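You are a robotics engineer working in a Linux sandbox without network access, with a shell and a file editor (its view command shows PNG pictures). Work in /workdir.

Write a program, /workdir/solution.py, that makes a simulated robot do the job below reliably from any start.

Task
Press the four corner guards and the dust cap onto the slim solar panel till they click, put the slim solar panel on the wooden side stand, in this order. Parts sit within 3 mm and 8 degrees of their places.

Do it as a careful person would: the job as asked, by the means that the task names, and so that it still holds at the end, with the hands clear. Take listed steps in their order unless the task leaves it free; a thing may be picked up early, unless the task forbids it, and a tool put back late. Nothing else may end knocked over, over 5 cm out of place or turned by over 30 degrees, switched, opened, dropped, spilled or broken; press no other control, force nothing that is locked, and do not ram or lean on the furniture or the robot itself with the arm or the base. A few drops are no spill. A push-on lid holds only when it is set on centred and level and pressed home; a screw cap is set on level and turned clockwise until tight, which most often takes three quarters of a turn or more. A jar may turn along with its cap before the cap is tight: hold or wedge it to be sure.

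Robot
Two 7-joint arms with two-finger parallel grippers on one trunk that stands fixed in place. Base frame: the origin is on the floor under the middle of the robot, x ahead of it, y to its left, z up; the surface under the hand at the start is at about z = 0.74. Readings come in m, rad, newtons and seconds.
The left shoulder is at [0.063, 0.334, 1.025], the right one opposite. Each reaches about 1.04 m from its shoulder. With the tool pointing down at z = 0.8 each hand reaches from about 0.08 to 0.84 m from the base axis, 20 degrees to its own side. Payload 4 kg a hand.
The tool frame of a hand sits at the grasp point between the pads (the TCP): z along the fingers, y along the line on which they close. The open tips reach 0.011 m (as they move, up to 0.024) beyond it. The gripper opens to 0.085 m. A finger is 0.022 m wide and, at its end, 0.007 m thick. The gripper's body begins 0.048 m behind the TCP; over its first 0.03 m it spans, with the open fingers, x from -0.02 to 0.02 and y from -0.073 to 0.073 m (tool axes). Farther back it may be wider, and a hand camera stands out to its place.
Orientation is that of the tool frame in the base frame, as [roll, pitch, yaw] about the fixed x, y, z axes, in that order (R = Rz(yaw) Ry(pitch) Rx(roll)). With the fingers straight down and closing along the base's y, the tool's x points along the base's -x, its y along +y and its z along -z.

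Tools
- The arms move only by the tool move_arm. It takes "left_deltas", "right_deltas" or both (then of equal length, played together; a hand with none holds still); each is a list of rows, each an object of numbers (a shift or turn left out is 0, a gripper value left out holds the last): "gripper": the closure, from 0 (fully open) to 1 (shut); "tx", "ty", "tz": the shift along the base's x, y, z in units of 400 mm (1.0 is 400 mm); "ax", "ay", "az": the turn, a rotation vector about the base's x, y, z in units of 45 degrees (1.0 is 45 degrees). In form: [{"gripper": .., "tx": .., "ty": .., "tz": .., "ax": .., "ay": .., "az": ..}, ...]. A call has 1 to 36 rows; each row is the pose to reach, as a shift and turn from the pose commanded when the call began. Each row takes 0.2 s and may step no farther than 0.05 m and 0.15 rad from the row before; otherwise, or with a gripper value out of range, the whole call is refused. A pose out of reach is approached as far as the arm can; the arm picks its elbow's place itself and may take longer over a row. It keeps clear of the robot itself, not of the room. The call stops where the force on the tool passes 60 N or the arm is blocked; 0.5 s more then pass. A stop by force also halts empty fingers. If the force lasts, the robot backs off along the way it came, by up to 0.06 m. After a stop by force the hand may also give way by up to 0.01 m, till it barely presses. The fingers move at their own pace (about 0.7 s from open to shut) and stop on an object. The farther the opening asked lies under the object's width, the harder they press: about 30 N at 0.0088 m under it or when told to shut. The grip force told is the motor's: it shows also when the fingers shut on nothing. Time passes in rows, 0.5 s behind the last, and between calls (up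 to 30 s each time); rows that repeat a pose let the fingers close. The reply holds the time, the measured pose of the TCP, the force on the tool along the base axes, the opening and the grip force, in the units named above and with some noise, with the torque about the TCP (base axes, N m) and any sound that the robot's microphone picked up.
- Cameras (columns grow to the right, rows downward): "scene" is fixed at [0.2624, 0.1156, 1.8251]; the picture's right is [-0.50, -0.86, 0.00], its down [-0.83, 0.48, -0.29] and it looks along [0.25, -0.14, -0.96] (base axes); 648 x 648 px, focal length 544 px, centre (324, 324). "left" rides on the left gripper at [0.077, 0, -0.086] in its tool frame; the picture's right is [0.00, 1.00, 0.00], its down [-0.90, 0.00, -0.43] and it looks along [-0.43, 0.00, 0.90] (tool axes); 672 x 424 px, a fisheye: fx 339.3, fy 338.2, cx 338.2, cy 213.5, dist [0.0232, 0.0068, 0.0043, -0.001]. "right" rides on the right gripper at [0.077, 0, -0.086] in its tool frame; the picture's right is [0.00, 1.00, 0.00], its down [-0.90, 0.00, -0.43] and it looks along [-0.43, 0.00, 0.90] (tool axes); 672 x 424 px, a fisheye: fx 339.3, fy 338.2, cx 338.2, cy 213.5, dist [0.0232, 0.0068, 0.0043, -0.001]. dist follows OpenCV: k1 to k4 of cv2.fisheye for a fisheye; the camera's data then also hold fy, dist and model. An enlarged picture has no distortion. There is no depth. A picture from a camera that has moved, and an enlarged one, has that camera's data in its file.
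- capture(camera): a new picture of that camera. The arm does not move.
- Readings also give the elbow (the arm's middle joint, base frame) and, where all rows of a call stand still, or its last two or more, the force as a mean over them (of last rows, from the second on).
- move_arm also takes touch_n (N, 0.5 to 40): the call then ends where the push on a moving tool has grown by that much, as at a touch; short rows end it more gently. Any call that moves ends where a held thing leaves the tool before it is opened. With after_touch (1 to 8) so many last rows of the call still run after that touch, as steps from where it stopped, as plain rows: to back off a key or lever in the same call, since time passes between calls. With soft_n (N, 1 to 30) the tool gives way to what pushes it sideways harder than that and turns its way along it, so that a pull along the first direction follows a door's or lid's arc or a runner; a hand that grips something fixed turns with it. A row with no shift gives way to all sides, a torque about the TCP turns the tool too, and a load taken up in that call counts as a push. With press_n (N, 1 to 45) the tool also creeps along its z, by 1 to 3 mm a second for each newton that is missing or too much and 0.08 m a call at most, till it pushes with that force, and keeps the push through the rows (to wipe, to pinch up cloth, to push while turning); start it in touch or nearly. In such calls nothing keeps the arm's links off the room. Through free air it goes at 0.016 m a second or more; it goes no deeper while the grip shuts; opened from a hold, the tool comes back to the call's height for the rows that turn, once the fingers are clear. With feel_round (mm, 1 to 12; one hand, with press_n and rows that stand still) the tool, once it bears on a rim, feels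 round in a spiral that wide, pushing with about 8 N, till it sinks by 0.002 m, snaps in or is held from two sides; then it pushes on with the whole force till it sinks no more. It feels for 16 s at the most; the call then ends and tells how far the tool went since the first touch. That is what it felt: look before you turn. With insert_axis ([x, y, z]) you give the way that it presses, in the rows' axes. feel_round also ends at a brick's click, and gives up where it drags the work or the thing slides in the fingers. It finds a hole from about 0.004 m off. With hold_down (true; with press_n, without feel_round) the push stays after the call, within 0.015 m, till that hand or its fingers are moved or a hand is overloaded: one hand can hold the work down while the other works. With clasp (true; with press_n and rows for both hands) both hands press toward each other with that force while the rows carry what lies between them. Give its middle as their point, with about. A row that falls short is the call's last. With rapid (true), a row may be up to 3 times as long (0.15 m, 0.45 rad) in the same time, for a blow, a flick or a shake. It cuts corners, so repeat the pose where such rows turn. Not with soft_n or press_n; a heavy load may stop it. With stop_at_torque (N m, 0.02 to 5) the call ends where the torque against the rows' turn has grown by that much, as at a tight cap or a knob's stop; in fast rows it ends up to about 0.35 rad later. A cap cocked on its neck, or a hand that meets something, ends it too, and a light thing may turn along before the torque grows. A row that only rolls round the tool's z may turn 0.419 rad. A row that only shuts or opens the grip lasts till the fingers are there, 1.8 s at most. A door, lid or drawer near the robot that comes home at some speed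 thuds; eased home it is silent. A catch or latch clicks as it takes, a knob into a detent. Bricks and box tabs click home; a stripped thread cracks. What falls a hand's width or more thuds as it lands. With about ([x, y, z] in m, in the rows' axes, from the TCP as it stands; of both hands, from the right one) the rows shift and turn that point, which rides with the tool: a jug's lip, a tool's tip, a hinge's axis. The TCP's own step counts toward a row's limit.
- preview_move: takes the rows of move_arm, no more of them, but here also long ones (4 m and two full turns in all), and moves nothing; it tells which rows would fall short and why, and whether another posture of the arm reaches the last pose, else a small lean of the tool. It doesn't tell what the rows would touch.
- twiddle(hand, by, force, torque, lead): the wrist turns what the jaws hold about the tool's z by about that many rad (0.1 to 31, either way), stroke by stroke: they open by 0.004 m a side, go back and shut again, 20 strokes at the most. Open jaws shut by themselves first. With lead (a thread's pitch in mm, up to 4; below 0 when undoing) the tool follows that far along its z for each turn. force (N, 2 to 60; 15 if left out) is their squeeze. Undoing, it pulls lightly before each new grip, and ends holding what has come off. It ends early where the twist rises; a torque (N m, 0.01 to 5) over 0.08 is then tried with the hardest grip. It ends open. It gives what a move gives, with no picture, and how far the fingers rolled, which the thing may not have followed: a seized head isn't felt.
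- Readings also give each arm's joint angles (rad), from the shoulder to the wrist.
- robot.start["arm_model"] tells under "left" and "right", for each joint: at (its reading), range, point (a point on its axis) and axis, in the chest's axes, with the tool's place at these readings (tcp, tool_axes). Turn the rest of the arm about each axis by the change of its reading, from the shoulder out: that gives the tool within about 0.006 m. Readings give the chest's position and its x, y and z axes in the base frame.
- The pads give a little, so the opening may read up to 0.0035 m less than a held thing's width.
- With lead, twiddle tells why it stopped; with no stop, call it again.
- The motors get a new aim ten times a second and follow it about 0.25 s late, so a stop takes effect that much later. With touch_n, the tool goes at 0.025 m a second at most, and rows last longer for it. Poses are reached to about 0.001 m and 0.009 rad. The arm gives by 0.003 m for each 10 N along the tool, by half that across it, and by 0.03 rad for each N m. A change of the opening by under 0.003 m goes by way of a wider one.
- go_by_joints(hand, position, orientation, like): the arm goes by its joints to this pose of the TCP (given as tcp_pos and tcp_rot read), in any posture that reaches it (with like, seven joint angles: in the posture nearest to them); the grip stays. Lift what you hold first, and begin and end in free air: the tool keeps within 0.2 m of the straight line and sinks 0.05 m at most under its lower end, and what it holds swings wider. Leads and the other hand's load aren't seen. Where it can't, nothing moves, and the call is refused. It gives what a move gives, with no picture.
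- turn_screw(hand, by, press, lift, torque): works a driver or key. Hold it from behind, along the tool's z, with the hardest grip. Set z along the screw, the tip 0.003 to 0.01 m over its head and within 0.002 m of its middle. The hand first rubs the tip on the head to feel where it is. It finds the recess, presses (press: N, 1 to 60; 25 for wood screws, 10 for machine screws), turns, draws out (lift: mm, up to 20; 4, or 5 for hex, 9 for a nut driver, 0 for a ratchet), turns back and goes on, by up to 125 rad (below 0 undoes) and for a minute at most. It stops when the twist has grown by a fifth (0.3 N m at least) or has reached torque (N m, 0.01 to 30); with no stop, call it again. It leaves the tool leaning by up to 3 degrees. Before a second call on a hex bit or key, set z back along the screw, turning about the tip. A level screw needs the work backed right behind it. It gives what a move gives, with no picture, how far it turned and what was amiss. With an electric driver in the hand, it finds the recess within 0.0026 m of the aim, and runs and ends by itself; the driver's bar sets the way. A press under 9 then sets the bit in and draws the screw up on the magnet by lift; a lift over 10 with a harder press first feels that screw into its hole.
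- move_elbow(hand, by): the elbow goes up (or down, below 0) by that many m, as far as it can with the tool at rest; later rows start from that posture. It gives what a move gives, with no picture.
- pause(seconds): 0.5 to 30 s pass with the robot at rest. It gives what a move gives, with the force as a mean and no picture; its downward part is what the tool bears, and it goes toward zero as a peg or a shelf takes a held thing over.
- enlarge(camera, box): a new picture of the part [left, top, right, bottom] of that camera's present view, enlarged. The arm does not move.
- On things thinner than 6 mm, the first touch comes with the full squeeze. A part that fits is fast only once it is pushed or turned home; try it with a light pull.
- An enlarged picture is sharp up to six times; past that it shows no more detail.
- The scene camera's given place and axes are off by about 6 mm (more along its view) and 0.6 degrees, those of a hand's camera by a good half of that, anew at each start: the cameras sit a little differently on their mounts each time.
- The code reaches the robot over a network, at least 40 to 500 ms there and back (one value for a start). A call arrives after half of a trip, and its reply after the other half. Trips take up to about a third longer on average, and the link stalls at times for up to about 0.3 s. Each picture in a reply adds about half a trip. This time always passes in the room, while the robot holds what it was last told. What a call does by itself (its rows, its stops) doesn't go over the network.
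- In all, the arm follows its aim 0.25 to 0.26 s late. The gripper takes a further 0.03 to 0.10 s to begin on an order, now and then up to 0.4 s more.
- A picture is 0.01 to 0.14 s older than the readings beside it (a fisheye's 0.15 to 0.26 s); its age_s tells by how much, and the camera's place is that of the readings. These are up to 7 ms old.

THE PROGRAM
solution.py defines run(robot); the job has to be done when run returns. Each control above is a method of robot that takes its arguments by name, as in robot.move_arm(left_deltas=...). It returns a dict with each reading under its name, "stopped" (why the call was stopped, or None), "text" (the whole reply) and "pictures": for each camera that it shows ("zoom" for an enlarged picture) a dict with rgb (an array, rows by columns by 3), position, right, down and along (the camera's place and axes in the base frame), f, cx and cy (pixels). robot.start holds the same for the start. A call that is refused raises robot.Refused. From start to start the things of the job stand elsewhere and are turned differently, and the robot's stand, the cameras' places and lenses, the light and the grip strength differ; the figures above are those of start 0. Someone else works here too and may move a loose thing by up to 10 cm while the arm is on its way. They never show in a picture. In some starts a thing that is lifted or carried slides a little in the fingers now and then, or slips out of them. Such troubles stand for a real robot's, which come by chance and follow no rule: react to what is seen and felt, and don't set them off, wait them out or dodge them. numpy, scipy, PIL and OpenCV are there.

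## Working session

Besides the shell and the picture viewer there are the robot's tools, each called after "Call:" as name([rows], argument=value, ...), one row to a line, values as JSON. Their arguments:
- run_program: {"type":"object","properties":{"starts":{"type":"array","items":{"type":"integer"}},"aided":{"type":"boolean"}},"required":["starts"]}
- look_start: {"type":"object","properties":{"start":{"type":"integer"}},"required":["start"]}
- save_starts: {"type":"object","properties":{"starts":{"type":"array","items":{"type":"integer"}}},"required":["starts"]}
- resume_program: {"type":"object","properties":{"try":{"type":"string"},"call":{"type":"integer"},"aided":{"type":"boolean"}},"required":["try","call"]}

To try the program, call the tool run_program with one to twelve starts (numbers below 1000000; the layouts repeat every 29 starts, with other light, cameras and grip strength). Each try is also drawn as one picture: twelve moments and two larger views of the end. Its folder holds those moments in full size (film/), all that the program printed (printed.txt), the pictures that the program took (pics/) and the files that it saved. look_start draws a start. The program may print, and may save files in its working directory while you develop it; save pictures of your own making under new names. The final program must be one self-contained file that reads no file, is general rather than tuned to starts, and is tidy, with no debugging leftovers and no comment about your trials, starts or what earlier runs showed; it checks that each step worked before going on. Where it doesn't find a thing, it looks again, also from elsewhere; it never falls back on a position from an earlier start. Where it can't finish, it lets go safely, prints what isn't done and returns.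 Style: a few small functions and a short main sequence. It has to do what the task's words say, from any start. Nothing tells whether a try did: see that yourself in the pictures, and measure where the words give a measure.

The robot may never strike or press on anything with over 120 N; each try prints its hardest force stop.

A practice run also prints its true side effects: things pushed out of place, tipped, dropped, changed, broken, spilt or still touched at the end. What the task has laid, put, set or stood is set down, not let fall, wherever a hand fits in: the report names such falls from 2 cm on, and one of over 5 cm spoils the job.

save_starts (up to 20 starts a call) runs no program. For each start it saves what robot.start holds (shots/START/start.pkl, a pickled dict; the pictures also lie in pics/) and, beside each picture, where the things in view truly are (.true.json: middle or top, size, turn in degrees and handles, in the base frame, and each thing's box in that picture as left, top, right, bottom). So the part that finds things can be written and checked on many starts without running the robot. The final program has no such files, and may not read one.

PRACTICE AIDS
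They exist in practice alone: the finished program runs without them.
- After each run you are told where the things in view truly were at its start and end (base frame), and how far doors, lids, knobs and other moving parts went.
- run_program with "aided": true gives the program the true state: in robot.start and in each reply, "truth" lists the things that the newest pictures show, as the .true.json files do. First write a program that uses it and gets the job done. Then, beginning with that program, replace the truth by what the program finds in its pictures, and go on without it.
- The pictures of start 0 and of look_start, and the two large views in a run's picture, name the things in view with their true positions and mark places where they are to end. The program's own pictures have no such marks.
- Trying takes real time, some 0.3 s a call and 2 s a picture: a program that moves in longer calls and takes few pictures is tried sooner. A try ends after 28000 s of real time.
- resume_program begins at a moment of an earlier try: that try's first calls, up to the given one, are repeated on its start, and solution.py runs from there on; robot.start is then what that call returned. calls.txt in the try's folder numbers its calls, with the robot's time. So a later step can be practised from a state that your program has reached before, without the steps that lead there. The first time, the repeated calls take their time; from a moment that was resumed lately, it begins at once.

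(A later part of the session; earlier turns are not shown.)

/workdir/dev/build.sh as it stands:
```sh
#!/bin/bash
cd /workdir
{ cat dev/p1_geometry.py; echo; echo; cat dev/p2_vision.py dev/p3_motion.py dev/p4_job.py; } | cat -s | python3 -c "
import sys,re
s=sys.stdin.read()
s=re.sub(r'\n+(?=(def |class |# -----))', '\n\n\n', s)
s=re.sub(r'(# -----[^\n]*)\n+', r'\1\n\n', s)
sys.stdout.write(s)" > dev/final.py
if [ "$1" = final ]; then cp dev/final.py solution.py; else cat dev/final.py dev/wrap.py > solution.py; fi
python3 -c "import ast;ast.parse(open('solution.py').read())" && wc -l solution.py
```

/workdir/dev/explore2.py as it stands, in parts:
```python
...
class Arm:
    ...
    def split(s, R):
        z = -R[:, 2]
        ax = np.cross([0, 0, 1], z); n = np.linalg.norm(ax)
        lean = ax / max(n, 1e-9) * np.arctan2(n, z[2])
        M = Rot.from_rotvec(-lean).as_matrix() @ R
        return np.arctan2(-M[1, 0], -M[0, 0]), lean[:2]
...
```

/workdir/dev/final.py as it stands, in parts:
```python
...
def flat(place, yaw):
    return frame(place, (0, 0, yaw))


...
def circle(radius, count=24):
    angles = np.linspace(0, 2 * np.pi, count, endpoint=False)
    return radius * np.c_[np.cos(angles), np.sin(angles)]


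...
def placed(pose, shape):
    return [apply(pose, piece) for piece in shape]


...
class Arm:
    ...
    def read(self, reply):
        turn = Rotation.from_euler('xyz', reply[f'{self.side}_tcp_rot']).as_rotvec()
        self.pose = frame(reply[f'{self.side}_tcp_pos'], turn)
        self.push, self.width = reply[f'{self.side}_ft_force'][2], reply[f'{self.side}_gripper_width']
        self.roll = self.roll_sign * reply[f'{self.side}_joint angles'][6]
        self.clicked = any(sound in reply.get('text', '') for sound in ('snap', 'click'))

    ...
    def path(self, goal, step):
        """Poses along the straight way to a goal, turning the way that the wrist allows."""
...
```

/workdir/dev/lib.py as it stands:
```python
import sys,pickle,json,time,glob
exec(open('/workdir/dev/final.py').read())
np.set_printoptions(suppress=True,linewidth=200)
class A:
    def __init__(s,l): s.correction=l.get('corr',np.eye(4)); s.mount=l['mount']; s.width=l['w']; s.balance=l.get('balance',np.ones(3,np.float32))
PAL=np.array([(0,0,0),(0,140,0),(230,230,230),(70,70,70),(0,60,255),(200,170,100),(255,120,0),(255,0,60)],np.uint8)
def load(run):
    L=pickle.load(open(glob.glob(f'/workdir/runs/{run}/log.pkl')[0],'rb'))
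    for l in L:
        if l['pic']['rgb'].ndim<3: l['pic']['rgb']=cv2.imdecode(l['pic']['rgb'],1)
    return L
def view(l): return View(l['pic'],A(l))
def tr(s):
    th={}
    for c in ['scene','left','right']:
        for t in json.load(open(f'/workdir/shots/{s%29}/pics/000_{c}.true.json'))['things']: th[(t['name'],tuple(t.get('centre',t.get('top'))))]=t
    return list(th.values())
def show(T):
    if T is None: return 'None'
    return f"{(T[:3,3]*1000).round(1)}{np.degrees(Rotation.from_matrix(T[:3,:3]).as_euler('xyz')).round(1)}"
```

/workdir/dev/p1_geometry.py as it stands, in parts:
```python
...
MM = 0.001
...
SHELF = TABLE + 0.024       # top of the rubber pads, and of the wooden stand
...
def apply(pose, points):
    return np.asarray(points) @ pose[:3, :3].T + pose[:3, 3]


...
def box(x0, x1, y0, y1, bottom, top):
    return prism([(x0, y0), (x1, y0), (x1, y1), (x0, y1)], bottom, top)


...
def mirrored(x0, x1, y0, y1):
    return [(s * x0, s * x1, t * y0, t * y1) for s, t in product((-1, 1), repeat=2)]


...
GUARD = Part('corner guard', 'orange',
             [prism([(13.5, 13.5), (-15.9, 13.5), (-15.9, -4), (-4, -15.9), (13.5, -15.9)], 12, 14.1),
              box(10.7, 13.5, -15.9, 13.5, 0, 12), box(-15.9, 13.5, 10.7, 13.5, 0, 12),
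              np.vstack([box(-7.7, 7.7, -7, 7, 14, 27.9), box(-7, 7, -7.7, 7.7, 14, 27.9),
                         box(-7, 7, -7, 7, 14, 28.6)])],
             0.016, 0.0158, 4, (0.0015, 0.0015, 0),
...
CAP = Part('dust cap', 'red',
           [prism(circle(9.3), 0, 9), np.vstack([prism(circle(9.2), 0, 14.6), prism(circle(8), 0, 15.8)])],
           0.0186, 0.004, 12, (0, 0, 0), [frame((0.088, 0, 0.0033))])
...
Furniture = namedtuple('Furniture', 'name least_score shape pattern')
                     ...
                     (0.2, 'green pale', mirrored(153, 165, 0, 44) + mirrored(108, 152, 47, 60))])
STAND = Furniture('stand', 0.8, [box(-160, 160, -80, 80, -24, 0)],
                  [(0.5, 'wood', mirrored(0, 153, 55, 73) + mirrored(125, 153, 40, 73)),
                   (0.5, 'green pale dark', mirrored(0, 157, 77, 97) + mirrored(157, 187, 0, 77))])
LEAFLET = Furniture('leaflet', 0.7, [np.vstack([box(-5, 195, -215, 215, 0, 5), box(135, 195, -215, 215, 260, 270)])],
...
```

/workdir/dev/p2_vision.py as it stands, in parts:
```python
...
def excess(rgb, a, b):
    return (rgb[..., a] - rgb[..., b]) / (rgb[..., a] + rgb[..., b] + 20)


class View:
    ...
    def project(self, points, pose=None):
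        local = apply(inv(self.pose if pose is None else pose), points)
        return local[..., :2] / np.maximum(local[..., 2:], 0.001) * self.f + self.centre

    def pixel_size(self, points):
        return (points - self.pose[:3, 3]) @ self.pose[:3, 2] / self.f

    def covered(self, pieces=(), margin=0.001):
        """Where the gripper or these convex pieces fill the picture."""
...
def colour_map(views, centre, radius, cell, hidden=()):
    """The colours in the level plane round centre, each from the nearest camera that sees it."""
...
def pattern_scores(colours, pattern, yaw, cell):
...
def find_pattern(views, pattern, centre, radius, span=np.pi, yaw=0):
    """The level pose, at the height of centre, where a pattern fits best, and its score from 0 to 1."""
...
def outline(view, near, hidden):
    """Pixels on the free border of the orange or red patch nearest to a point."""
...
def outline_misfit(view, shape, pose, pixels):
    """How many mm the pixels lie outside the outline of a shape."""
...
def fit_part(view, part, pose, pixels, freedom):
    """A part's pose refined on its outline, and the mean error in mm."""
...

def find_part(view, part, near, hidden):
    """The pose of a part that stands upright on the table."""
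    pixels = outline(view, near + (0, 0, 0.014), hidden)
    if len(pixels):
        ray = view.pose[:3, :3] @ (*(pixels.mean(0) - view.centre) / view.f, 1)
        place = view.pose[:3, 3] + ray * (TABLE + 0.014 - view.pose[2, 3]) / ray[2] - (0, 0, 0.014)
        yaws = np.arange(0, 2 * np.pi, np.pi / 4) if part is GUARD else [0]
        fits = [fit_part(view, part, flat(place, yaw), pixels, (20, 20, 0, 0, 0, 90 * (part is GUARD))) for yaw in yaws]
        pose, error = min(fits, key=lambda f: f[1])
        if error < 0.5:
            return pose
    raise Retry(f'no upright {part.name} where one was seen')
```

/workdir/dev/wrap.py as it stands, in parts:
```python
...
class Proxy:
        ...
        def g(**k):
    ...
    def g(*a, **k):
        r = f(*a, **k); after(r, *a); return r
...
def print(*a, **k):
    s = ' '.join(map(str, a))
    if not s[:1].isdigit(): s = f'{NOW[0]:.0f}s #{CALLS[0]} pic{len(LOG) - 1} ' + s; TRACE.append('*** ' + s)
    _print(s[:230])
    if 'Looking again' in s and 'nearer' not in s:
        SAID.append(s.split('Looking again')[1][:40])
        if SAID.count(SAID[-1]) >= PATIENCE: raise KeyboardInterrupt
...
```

```bash
cd /workdir && python3 - <<'EOF'
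def sub(path, old, new):
    s=open(path).read()
    assert s.count(old)==1, (path, old[:60], s.count(old))
    open(path,'w').write(s.replace(old,new))
G='dev/p1_geometry.py'
sub(G,"""STAND = Furniture('stand', 0.8, [box(-160, 160, -80, 80, -24, 0)],
                  [(0.5, 'wood', mirrored(0, 153, 55, 73) + mirrored(125, 153, 40, 73)),
                   (0.5, 'green pale dark', mirrored(0, 157, 77, 97) + mirrored(157, 187, 0, 77))])""",
"""STAND = Furniture('stand', 0.65, [box(-160, 160, -80, 80, -24, 0)],
                  [(0.1, 'wood', mirrored(0, 153, 40, 73)),
                   (0.45, 'wood orange pale', mirrored(0, 153, 55, 73) + mirrored(125, 153, 40, 73)),
                   (0.45, 'green dark', mirrored(0, 157, 77, 97) + mirrored(157, 177, 0, 77))])""")
s=open('dev/t13.py').read()
s=s[:s.index("    lf,s4=")]+"""    p,sc=find_pattern(V,STAND.pattern,(.55,0,SHELF),.55,np.pi/2)
    pts,col=colour_map(V,(.55,0,SHELF),.8,.005); far=(norm(pts[...,:2]-st,axis=2)>.17)&(norm(pts[...,:2]-(.55,0),axis=2)<.55)
    f=max(cv2.blur(pattern_scores(col,STAND.pattern,a,.005),(3,3))[far].max() for a in np.arange(0,np.pi,.09))
    print(s,'%.2f/%.2f'%(sc,f),((p[:2,3]-st)*1000).round(),end=' | ')
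"""
open('dev/t14.py','w').write(s)
EOF
dev/build.sh; (python3 dev/t14.py w 0 4 > /tmp/o1 &  python3 dev/t14.py c 1 4 > /tmp/o2; wait; python3 dev/t14.py d 2 5 > /tmp/o3 & python3 dev/t14.py n 4 3 > /tmp/o4; wait); for i in 1 2 3 4; do cat /tmp/o$i; echo; done; grep -h ' pattern' runs/01[34]*/trace.txt | grep ' 764\.' | awk '{print $NF}' | sort -n | head -5
```

```text
966 solution.py
0 0.90/0.59 [2. 4.] | 20 0.97/0.64 [ 4. -3.] | 3 0.94/0.63 [-3. -3.] | 30 0.88/0.59 [2. 0.] | 35 0.86/0.61 [4. 2.] | 37 0.90/0.61 [-3. -5.] | 42 0.87/0.60 [-1.  0.] | 47 0.90/0.62 [ 2. -3.] | 
12 0.90/0.60 [0. 2.] | 22 0.88/0.61 [ 2. -1.] | 9 0.89/0.59 [-1.  4.] | 32 0.94/0.60 [-1.  4.] | 36 0.82/0.60 [ 2. -3.] | 39 0.85/0.59 [4. 0.] | 43 0.88/0.59 [0. 2.] | 48 0.86/0.61 [ 0. -1.] | 
16 0.97/0.64 [0. 0.] | 28 0.98/0.61 [0. 2.] | 30 0.97/0.64 [2. 0.] | 36 0.96/0.64 [ 2. -3.] | 40 0.98/0.64 [2. 2.] | 46 0.97/0.64 [-1. -3.] | 
20 0.97/0.64 [ 4. -3.] | 28 0.98/0.61 [0. 2.] | 0 0.99/0.63 [2. 6.] | 32 0.99/0.63 [-1.  4.] | 35 0.98/0.64 [2. 2.] | 45 0.97/0.64 [0. 0.] | 40 0.98/0.64 [2. 2.] | 43 0.99/0.64 [0. 2.] | 47 0.96/0.66 [ 2. -1.] | 
0.74
0.78
0.8
0.81
0.82
```

```bash
cd /workdir && sed -i "s/Furniture('stand', 0.65/Furniture('stand', 0.72/" dev/p1_geometry.py && dev/build.sh && cat > dev/t15.py <<'EOF'
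exec(open('dev/lib.py').read())
import os
if not os.path.exists('/tmp/hand2.pkl') or len(sys.argv)>1:
    D=[]
    for f in sorted(glob.glob('runs/01[2-9]_*/log.pkl')):
        r=f.split('/')[1]; L=pickle.load(open(f,'rb'))
        D+=[(r,i,l) for i,l in enumerate(L) if 'check_grasp' in l['tag'] and 'locate_part' in L[i-1]['tag']+L[i-2]['tag']]
    for r,i,l in D: l['pic']['rgb']=cv2.imdecode(l['pic']['rgb'],1)
    pickle.dump(D,open('/tmp/hand2.pkl','wb'))
D=pickle.load(open('/tmp/hand2.pkl','rb'))
def outline2(view, near, hidden, k, t):
    rgb = cv2.GaussianBlur(view.rgb, (0, 0), 1)
    patch = ((excess(rgb, 0, 1) > t) & (excess(rgb, 0, 2) > 2*t)).astype(np.uint8)
    n=int(k*MM/view.pixel_size(near))//2*2+1
    patch=cv2.morphologyEx(patch,cv2.MORPH_CLOSE,cv2.getStructuringElement(cv2.MORPH_ELLIPSE,(n,n)))
    borders = [c for c in cv2.findContours(patch, cv2.RETR_EXTERNAL, cv2.CHAIN_APPROX_NONE)[0] if len(c) > 200]
    border = max(borders, key=lambda c: cv2.pointPolygonTest(c, tuple(view.project(near)), True))[:, 0]
    inner = (border > 2).all(1) & (border < np.array(patch.shape[::-1]) - 3).all(1)
    border = border[inner & ~view.covered(hidden)[border[:, 1], border[:, 0]]]
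    return border[::len(border) // 200 + 1].astype(float)
for name,part in (('cap',CAP),('guard',GUARD)):
  for k,t in ((0,.06),(2,.06),(4,.06),(4,.04)):
    R=[]
    for r,i,l in D:
        if name not in l['load'][0] or 'start30' in r: continue
        v=view(l); g=l['load'][1]; p0=v.tool@inv(g)
        px=outline2(v,apply(l['pose']@inv(g),(0,0,.012)),l['parts'],k,t)
        pose,e=fit_part(v,part,p0,px,(*abs(g[:3,:3])@(3,.5,3),0,0,0))
        R.append([*(v.tool[:3,:3].T@(pose-p0)[:3,3]*1000),e])
    R=np.array(R); print(name,k,t,len(R),'mean',R.mean(0).round(2),'sd',R.std(0).round(2),'max',abs(R).max(0).round(2))
EOF
python3 dev/t15.py
```

```text
966 solution.py
cap 0 0.06 18 mean [-0.48 -0.    0.72  0.2 ] sd [0.73 0.87 0.55 0.07] max [2.15 2.18 2.02 0.34]
cap 2 0.06 18 mean [-0.19 -0.02  0.34  0.17] sd [0.72 0.84 0.59 0.07] max [1.75 2.24 1.7  0.39]
cap 4 0.06 18 mean [ 0.79 -0.01 -1.2   0.23] sd [1.85 0.84 3.57 0.24] max [ 7.6   2.23 14.53  1.08]
cap 4 0.04 18 mean [ 2.   -0.02 -3.01  0.2 ] sd [3.66 0.83 6.52 0.16] max [16.59  2.19 28.88  0.72]
guard 0 0.06 66 mean [ 0.37  0.05 -0.02  0.09] sd [0.8  0.56 0.67 0.02] max [2.56 1.61 1.68 0.15]
guard 2 0.06 66 mean [ 0.37  0.05 -0.01  0.09] sd [0.8  0.56 0.66 0.02] max [2.56 1.61 1.7  0.15]
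guard 4 0.06 66 mean [ 0.38  0.05 -0.03  0.1 ] sd [0.79 0.56 0.66 0.03] max [2.57 1.61 1.73 0.24]
guard 4 0.04 66 mean [ 0.54  0.05 -0.27  0.1 ] sd [0.8  0.56 0.67 0.03] max [2.73 1.61 1.98 0.23]
```

```bash
cd /workdir && cat > dev/t15b.py <<'EOF'
exec(open('dev/t15.py').read().split('def outline2')[0])
def outline2(view, near, k):
    rgb = cv2.GaussianBlur(view.rgb, (0, 0), 1)
    patch = (excess(rgb, 0, 1) > np.maximum(0.06, excess(rgb, 1, 2))).astype(np.uint8)
    n=int(k*MM/view.pixel_size(near))//2*2+1
    patch=cv2.morphologyEx(patch,cv2.MORPH_CLOSE,cv2.getStructuringElement(cv2.MORPH_ELLIPSE,(n,n)))
    borders = [c for c in cv2.findContours(patch, cv2.RETR_EXTERNAL, cv2.CHAIN_APPROX_NONE)[0] if len(c) > 200]
    border = max(borders, key=lambda c: cv2.pointPolygonTest(c, tuple(view.project(near)), True))[:, 0]
    border = border[~view.covered()[border[:, 1], border[:, 0]]]
    return border[::len(border) // 200 + 1].astype(float)
ims=[]
for r,i,l in D:
    if 'cap' not in l['load'][0]: continue
    v=view(l); g=l['load'][1]; p0=v.tool@inv(g); o=[]
    for k in (0,2,3):
        px=outline2(v,apply(l['pose']@inv(g),(0,0,.012)),k)
        pose,e=fit_part(v,CAP,p0,px,(*abs(g[:3,:3])@(3,.5,3),0,0,0))
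        o.append(f"{(inv(v.tool)@pose)[:3,3].round(4)*1000} {e:.2f}")
    print(r[4:],i,' | '.join(o))
    im=l['pic']['rgb'].copy()
    for pc in placed(pose,CAP.shape): cv2.polylines(im,[cv2.convexHull(v.project(pc).astype(np.int32))],True,(0,255,0),1)
    for p in px.astype(int): cv2.circle(im,tuple(map(int,p)),1,(0,0,255),-1)
    c=v.project(apply(pose,(0,0,.008))).astype(int); ims.append(cv2.resize(im[c[1]-140:c[1]+140,c[0]-140:c[0]+140],(350,350)))
cv2.imwrite('v/m.png',np.vstack([np.hstack(ims[-4:]),np.hstack(ims[-8:-4])])[...,::-1])
EOF
python3 dev/t15b.py
```

```text
start0 43 [-0.2  0.3 28. ] 0.15 | [ 0.1  0.2 27.6] 0.13 | [ 0.2  0.2 27.5] 0.13
start2 26 [ 0.4 -0.6 28.5] 0.13 | [ 0.5 -0.5 28.4] 0.13 | [ 0.7 -0.4 28.2] 0.12
start30 28 [ 1.4  0.3 27.4] 0.18 | [ 2.1  0.1 26.2] 0.57 | [ 2.6  0.1 25.6] 0.57
start32 33 [-3.6 -0.4 33.5] 0.14 | [-3.4 -0.3 33.2] 0.11 | [-3.3 -0.3 33.1] 0.12
start32 42 [ 3.2  0.8 28.4] 0.51 | [ 3.5  0.8 27.9] 0.55 | [ 3.8  0.8 27.3] 0.62
start33 26 [-0.  -0.3 28.8] 0.13 | [ 0.1 -0.3 28.7] 0.12 | [ 0.3 -0.2 28.5] 0.12
start34 27 [-2.4  0.  30.3] 0.11 | [-2.4  0.  30.2] 0.11 | [-2.3  0.1 30.1] 0.11
start34 36 [ 5.  -0.5 23.3] 0.76 | [ 4.7 -0.4 23.8] 0.70 | [ 5.6 -0.4 22.3] 0.63
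start35 26 [ 1.2  0.1 29.5] 0.12 | [ 1.3  0.2 29.4] 0.11 | [ 1.4  0.2 29.3] 0.11
start36 26 [ 1.4 -0.3 26.5] 0.17 | [ 1.6 -0.3 26.3] 0.15 | [ 1.8 -0.3 26. ] 0.14
start38 26 [ 1.1  0.1 27. ] 0.14 | [ 1.3  0.  26.8] 0.13 | [ 1.6  0.1 26.5] 0.12
start45 44 [ 0.6  0.7 26.3] 0.21 | [ 0.9  0.6 25.8] 0.25 | [ 1.2  0.5 25.4] 0.27
start37 33 [ 0.8 -0.3 27.4] 0.14 | [ 1.1 -0.2 27.1] 0.13 | [ 1.2 -0.2 27. ] 0.13
start39 26 [-0.8  0.  26.7] 0.38 | [-0.5  0.  26.3] 0.41 | [-0.1 -0.1 25.9] 0.41
start41 28 [ 0.1 -0.3 26.1] 0.30 | [ 0.5 -0.4 25.6] 0.32 | [ 0.9 -0.3 24.9] 0.32
start43 35 [ 1.  -0.1 26.1] 0.54 | [ 1.4 -0.2 25.6] 0.56 | [ 2.  -0.  24.7] 0.58
start44 26 [ 0.6  0.5 26.7] 0.48 | [ 1.9  0.1 24.7] 0.66 | [ 3.1 -0.1 22.7] 0.61
start44 39 [ 1.2  0.4 26.4] 0.50 | [ 3.2  0.2 23.1] 0.73 | [ 4.4 -0.  21.2] 0.68
start46 30 [ 1.3  0.1 26.8] 0.15 | [ 1.6  0.  26.3] 0.13 | [ 1.7  0.  26.2] 0.13
```

View /workdir/v/m.png

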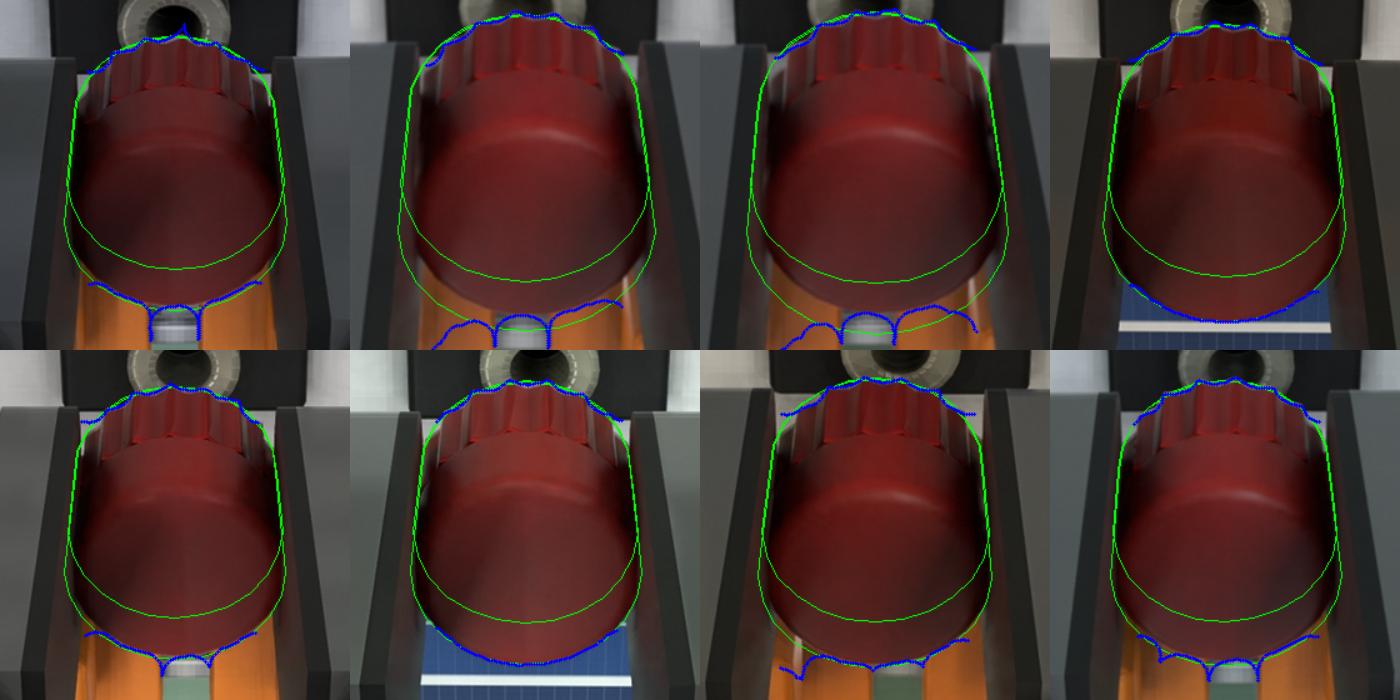

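```bash
cd /workdir && cat > solution.py <<'EOF'
import numpy as np
def show(tag, r):
    print(tag, r['time_s'], np.round(np.array(r['right_tcp_pos'])*1000,1), np.degrees(r['right_tcp_rot']).round(1), r['right_ft_force'], r['stopped'], [l for l in r['text'].split('\n') if not l.startswith(('left_','right_','chest','time'))])
def run(robot):
    r = robot.move_arm(right_deltas=[dict(tz=-0.005/0.4, ty=0.0008/0.4)]); show('down', r)
    r = robot.move_arm(right_deltas=[dict(tz=0.0)]*3, press_n=15, feel_round=3); show('feel', r)
    r = robot.enlarge(camera='right', box=[270,150,410,290])
    r = robot.move_arm(right_deltas=[dict(tz=0.0)]*2); show('rest', r)
    r = robot.move_arm(right_deltas=[dict(gripper=0.65)]*2); show('open', r)
    r = robot.move_arm(right_deltas=[dict(tz=0.1)]); show('up', r)
EOF
```

```text
(no output)
```

Call:
resume_program(try="014_start44", call=158)

```text
start 44: the program ran to its end; ended at 264 s after 6 calls; force stops 0; side effects: none; picture: runs/015_start44/film.png
truly, at the start (base frame, m): corner guard middle [0.74, 0.243, 0.754], turned 1.0 degrees; corner guard middle [0.539, 0.241, 0.754], turned -118.0 degrees; corner guard middle [0.432, 0.076, 0.754], turned 174.0 degrees; corner guard middle [0.54, -0.057, 0.754], turned 118.0 degrees; dust cap middle [0.549, 0.15, 0.748], turned -24.0 degrees; slim solar panel middle [0.658, 0.048, 0.777], turned -90.0 degrees; wooden side stand top [0.618, -0.297, 0.764], turned -90.0 degrees; leaflet middle [0.851, -0.154, 0.873], turned -103.0 degrees; spring plunger middle [0.518, -0.547, 0.773], turned -90.0 degrees; spring plunger middle [0.568, -0.547, 0.773], turned -90.0 degrees; spring plunger middle [0.618, -0.547, 0.773], turned -90.0 degrees
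truly, at the end (base frame, m): corner guard middle [0.64, 0.177, 0.784], turned 90.0 degrees; corner guard middle [0.676, 0.177, 0.784], turned -1.0 degrees; corner guard middle [0.64, -0.081, 0.784], turned 180.0 degrees; corner guard middle [0.675, -0.081, 0.784], turned -90.0 degrees; dust cap middle [0.658, -0.04, 0.791], turned -19.0 degrees; slim solar panel middle [0.658, 0.048, 0.777], turned -90.0 degrees; wooden side stand top [0.618, -0.297, 0.764], turned -90.0 degrees; leaflet middle [0.851, -0.154, 0.873], turned -103.0 degrees
down 255.9 [658.4 -38.2 818.9] [ 1.80e+02 -1.00e-01  8.97e+01] [-0.7, 0.3, 3.9] None ["right joints allow a turn about the tool's z of: [4.363, -2.269]"]
feel 259.9 [657.6 -39.6 809.1] [180.   -0.2  89.6] [-0.1, -0.2, 0.6] stopped in row 3 (right hand): it sank and bears again, or is held from two sides; the commanded pose is now the measured one ["right joints allow a turn about the tool's z of: [4.363, -2.269]", 'the right tool went since the first touch: [-0.0008, -0.0013, -0.0097]', 'heard: snap', 'stopped in row 3 (right hand): it sank and bears again, or is held from two sides; the commanded pose is now the measured one']
rest 261.4 [657.6 -39.6 809.1] [180.   -0.2  89.6] [0.0, -0.8, 0.2] None ["right joints allow a turn about the tool's z of: [4.363, -2.269]"]
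open 262.7 [657.7 -39.6 809.2] [180.   -0.2  89.6] [0.1, -1.3, 0.0] None ["right joints allow a turn about the tool's z of: [4.363, -2.269]"]
up 263.7 [658.1 -38.8 849.2] [179.9  -0.2  89.6] [0.2, -0.1, -2.7] None ["right joints allow a turn about the tool's z of: [4.363, -2.269]"]
```

```bash
cd /workdir && grep -E '#(12[89]|13[0-9]|14[0-1]) ' runs/014_start44/trace.txt | cut -c1-130; cat > solution.py <<'EOF'
import numpy as np
def show(tag, r):
    print(tag, r['time_s'], np.round(np.array(r['right_tcp_pos'])*1000,1), np.degrees(r['right_tcp_rot']).round(1), r['right_ft_force'], [l[:110] for l in r['text'].split('\n') if not l.startswith(('left_','right_','chest','time','right j'))])
def run(robot):
    show('start', robot.start)
    r = robot.move_arm(right_deltas=[dict(tx=0.0035/0.4, ty=0.0030/0.4)]); show('side', r)
    for i in range(8):
        r = robot.move_arm(right_deltas=[dict(tz=-0.0015/0.4)]); show('down', r)
        if r['right_ft_force'][2] > 4: break
    r = robot.move_arm(right_deltas=[dict(tz=0.0)]*3, press_n=15, feel_round=3); show('feel', r)
    if 'snap' not in r['text']:
        r = robot.move_arm(right_deltas=[dict(tz=0.0)]*3, press_n=15, feel_round=3); show('feel', r)
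    if 'snap' in r['text']:
        r = robot.move_arm(right_deltas=[dict(gripper=0.65)]*2); show('open', r)
    r = robot.move_arm(right_deltas=[dict(tz=0.1)]); show('up', r)
EOF
```

```text
216s #128   look 23 f 1374
216s #128  fit_part [-0.3  0.3  0.9][-0.  0. -0.] 0.088 180
218s #129    mv r 1 [678.3 -82.9 822.3] [179.8  -0.1 179.7] F [-0.1, -0.2, 0.7] w 0.016 26.8 q   
218s #130    mv r 1 [678.4 -83.5 818.4] [179.8  -0.1 179.7] F [0.6, -0.3, 0.2] w 0.016 27.1 q   
219s #131    mv r 1 [677.2 -82.6 818.4] [179.8  -0.1 179.7] F [-0.2, -0.3, 0.2] w 0.016 27.1 q   
220s #132    mv r 1 [676.4 -82.  817.5] [179.8  -0.1 179.7] F [-0.8, -0.7, -0.1] w 0.016 26.8 q   
221s #133    mv r 1 [676.3 -81.8 818.6] [179.8  -0.1 179.7] F [0.3, -0.3, 0.0] w 0.016 26.5 q   
222s #134    mv r 1 [676.5 -82.3 816.2] [179.8  -0.1 179.7] F [0.5, 0.2, -0.1] w 0.016 26.9 q   
223s #135    mv r 1 [676.4 -81.9 815.1] [179.8  -0.1 179.7] F [0.5, 0.6, 0.0] w 0.016 26.9 q   
224s #136    mv r 1 [676.7 -82.  813.7] [179.8  -0.1 179.7] F [0.4, 1.0, 0.5] w 0.016 26.9 q   
225s #137    mv r 1 [676.4 -82.  812.4] [179.8  -0.1 179.7] F [-0.8, 0.1, -0.4] w 0.016 26.6 q   
226s #138    mv r 1 [676.7 -82.  810.8] [179.8  -0.1 179.7] F [-0.1, 0.1, -0.3] w 0.016 27.3 q   
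227s #139    mv r 1 [676.5 -82.  809.8] [179.8  -0.1 179.7] F [-1.0, -0.4, -0.2] w 0.016 26.7 q   
228s #140    mv r 1 [676.2 -81.8 809.2] [179.9   0.  179.7] F [-1.3, -0.2, 3.4] w 0.016 27.4 q   ['heard: snap']
229s #141    mv r 1 [676.  -82.2 808.5] [-180.     0.   179.8] F [-2.1, -0.9, 4.6] w 0.016 27.0 q   
229s #141 press corner guard True
```

```bash
cd /workdir && sed -i 's#tx=0.0035/0.4, ty=0.0030/0.4#tx=0.0003/0.4, ty=0.0032/0.4#' solution.py
```

```text
(no output)
```

Call:
resume_program(try="014_start44", call=129)

```text
start 44: the program ran to its end; ended at 233 s after 9 calls; force stops 0; side effects: none; picture: runs/016_start44/film.png
truly, at the start (base frame, m): corner guard middle [0.74, 0.243, 0.754], turned 1.0 degrees; corner guard middle [0.539, 0.241, 0.754], turned -118.0 degrees; corner guard middle [0.432, 0.076, 0.754], turned 174.0 degrees; corner guard middle [0.54, -0.057, 0.754], turned 118.0 degrees; dust cap middle [0.549, 0.15, 0.748], turned -24.0 degrees; slim solar panel middle [0.658, 0.048, 0.777], turned -90.0 degrees; wooden side stand top [0.618, -0.297, 0.764], turned -90.0 degrees; leaflet middle [0.851, -0.154, 0.873], turned -103.0 degrees; spring plunger middle [0.518, -0.547, 0.773], turned -90.0 degrees; spring plunger middle [0.568, -0.547, 0.773], turned -90.0 degrees; spring plunger middle [0.618, -0.547, 0.773], turned -90.0 degrees
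truly, at the end (base frame, m): corner guard middle [0.64, 0.18, 0.784], turned 89.0 degrees; corner guard middle [0.676, 0.179, 0.784], turned -1.0 degrees; corner guard middle [0.638, -0.078, 0.784], turned 179.0 degrees; corner guard middle [0.674, -0.078, 0.784], turned -90.0 degrees; dust cap middle [0.549, 0.15, 0.748], turned -24.0 degrees; slim solar panel middle [0.657, 0.051, 0.777], turned -90.0 degrees; wooden side stand top [0.618, -0.297, 0.764], turned -90.0 degrees; leaflet middle [0.851, -0.154, 0.873], turned -103.0 degrees
start 217.5 [678.2 -82.9 822.1] [ 1.798e+02 -1.000e-01  1.797e+02] [-0.6, 0.1, -0.5] []
side 218.5 [679.1 -80.5 821.6] [ 1.798e+02 -1.000e-01  1.797e+02] [0.2, 0.6, 0.2] []
down 219.4 [679.1 -80.7 820.6] [ 1.798e+02 -1.000e-01  1.797e+02] [-0.1, -0.3, 0.2] []
down 220.4 [679.1 -80.7 820.5] [ 1.799e+02 -1.000e-01  1.797e+02] [-0.4, -0.9, 1.7] []
down 221.3 [678.9 -81.  819.5] [ 1.800e+02 -1.000e-01  1.797e+02] [-0.2, -0.3, 3.2] []
down 222.3 [679.3 -81.3 818.1] [180.    0.  179.7] [-0.8, -1.9, 2.8] []
down 223.2 [679.5 -81.3 818.1] [180.    0.  179.7] [-1.2, -1.9, 6.4] []
feel 230.4 [674.3 -79.6 808.4] [1.794e+02 1.000e-01 1.798e+02] [0.5, -0.2, -0.8] ['the right tool went since the first touch: [-0.0052, 0.0018, -0.0096]', 'heard: snap', 'stopped in row 3 (right hand): it sank and bears again, or is held from two sides; the commanded pose is now t']
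open 231.7 [674.3 -79.6 808.4] [1.794e+02 1.000e-01 1.798e+02] [0.9, -0.2, 0.3] []
up 232.8 [675.2 -79.8 849. ] [179.4   0.2 179.8] [-0.7, -0.6, -0.1] []
```

```bash
cd /workdir && grep -h 'as was asked' runs/014_start41/trace.txt | head -3 | cut -c1-330; grep -B2 -A3 -m1 'as was asked' runs/014_start41/trace.txt | cut -c1-120; python3 - <<'EOF'
import pickle,numpy as np
s=pickle.load(open('shots/0/start.pkl','rb')); m=s['arm_model']['left']
for k in ('range','point','axis'): print(k,np.round(m[k],3).tolist())
EOF
grep -h 'fit_part\|find_part' runs/014_start41/trace.txt | head -3; cat > /tmp/q.py <<'EOF'
exec(open('dev/lib.py').read())
E=[]
for f in sorted(glob.glob('runs/01[34]_*/log.pkl')):
    r=f.split('/')[1]; L=pickle.load(open(f,'rb')); T=open(f.replace('log.pkl','trace.txt')).read().split('\n')
    for k,t in enumerate(T):
        if 'find_part' in t:
            i=int(T[k-1].split('look')[1].split()[0]); l=L[i]; l['pic']['rgb']=cv2.imdecode(l['pic']['rgb'],1); v=view(l)
            import re; n=[float(x) for x in re.findall(r'-?\d+\.\d*',t.split('find_part')[1])]
            part=GUARD if 'guard' in t else CAP; pose=flat(np.array(n[:3])/1000,np.radians(n[5]))
            E.append((part.name[0],abs(outline_misfit(v,part.shape,pose,outline(v,pose[:3,3]+(0,0,.014),l['parts']))).mean()))
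for c in 'cd': print(c,np.percentile([e for n,e in E if n==c],[0,50,90,100]).round(2))
EOF
python3 /tmp/q.py
```

```text
53s #24    mv l 7 [555.7   4.2 791.5] [-179.9  -20.6  -90.3] F [1.0, -0.5, -2.0] w 0.0578 25.7 q [0.1, 0.9, -0.5, 1.5, 0.2, 0.7, 1.0] stopped in row 7 (left hand): the force on the tool changed by as much as was asked; the commanded pose now lies on the row's line, as far along as the tool got ["stopped in row 7 (left hand): the
287s #208    mv r 7 [ 518.6 -345.5  785.9] [180.    0.3  90. ] F [-0.6, -0.3, -2.8] w 0.058 25.5 q [-0.6, 0.9, -0.9, 1.8, 0.9, 0.9, 0.9] stopped in row 7 (right hand): the force on the tool changed by as much as was asked; the commanded pose now lies on the row's line, as far along as the tool got ["stopped in row 7 (right hand)
50s #22    mv l 8 [554.1   4.4 804.2] [-179.8  -20.6  -90.3] F [0.0, -0.1, -2.5] w 0.0578 25.4 q [0.1, 0.9, -0.6, 1.5, 0
51s #23    mv l 1 [555.2   4.3 802.6] [-179.8  -20.5  -90.3] F [-0.5, -1.0, -2.5] w 0.0578 26.3 q   
53s #24    mv l 7 [555.7   4.2 791.5] [-179.9  -20.6  -90.3] F [1.0, -0.5, -2.0] w 0.0578 25.7 q [0.1, 0.9, -0.5, 1.5, 0
54s #25    mv l 2 [555.7   4.2 791.6] [-179.9  -20.6  -89.8] F [-0.1, 0.5, -0.2] w 0.0675 0.1 q   
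56s #26    mv l 3 [555.5   4.2 835.4] [-179.8  -20.5  -89.8] F [-0.1, -0.1, 0.1] w 0.0675 0.0 q   
59s #27    mv l 14 [532.3  -2.4 943.3] [180.   -0.1   0.1] F [0.0, -0.6, 0.2] w 0.0853 0.0 q [0.6, 0.7, 0.0, 1.1, -0.0, 
range [[-3.054, 3.054], [-2.199, 2.199], [-3.054, 3.054], [0.035, 2.531], [-3.054, 3.054], [-2.042, 2.042], [-3.054, 3.054]]
point [[0.06, 0.33, -0.128], [0.063, 0.334, 0.0], [0.153, 0.272, 0.18], [0.241, 0.198, 0.357], [0.434, 0.272, 0.329], [0.531, 0.312, 0.316], [0.531, 0.312, 0.149]]
axis [[0.0, 0.0, -1.0], [0.619, 0.785, 0.0], [0.408, -0.322, 0.855], [-0.29, 0.842, 0.455], [0.918, 0.38, -0.118], [-0.382, 0.924, -0.0], [0.0, 0.0, -1.0]]
105s #46 find_part corner guard [691.1 240.7 740. ][  0.    0.  -90.2] near [690. 237. 740.]
122s #58  fit_part [ 2.5  0.1 -0.1][ 0.  0. -0.] 0.13 153
138s #76 find_part corner guard [652.2  57.2 740. ][ 0.   0.  74.9] near [650.  61. 740.]
c [0.08 0.13 0.18 0.24]
d [0.12 0.15 0.17 0.21]
```

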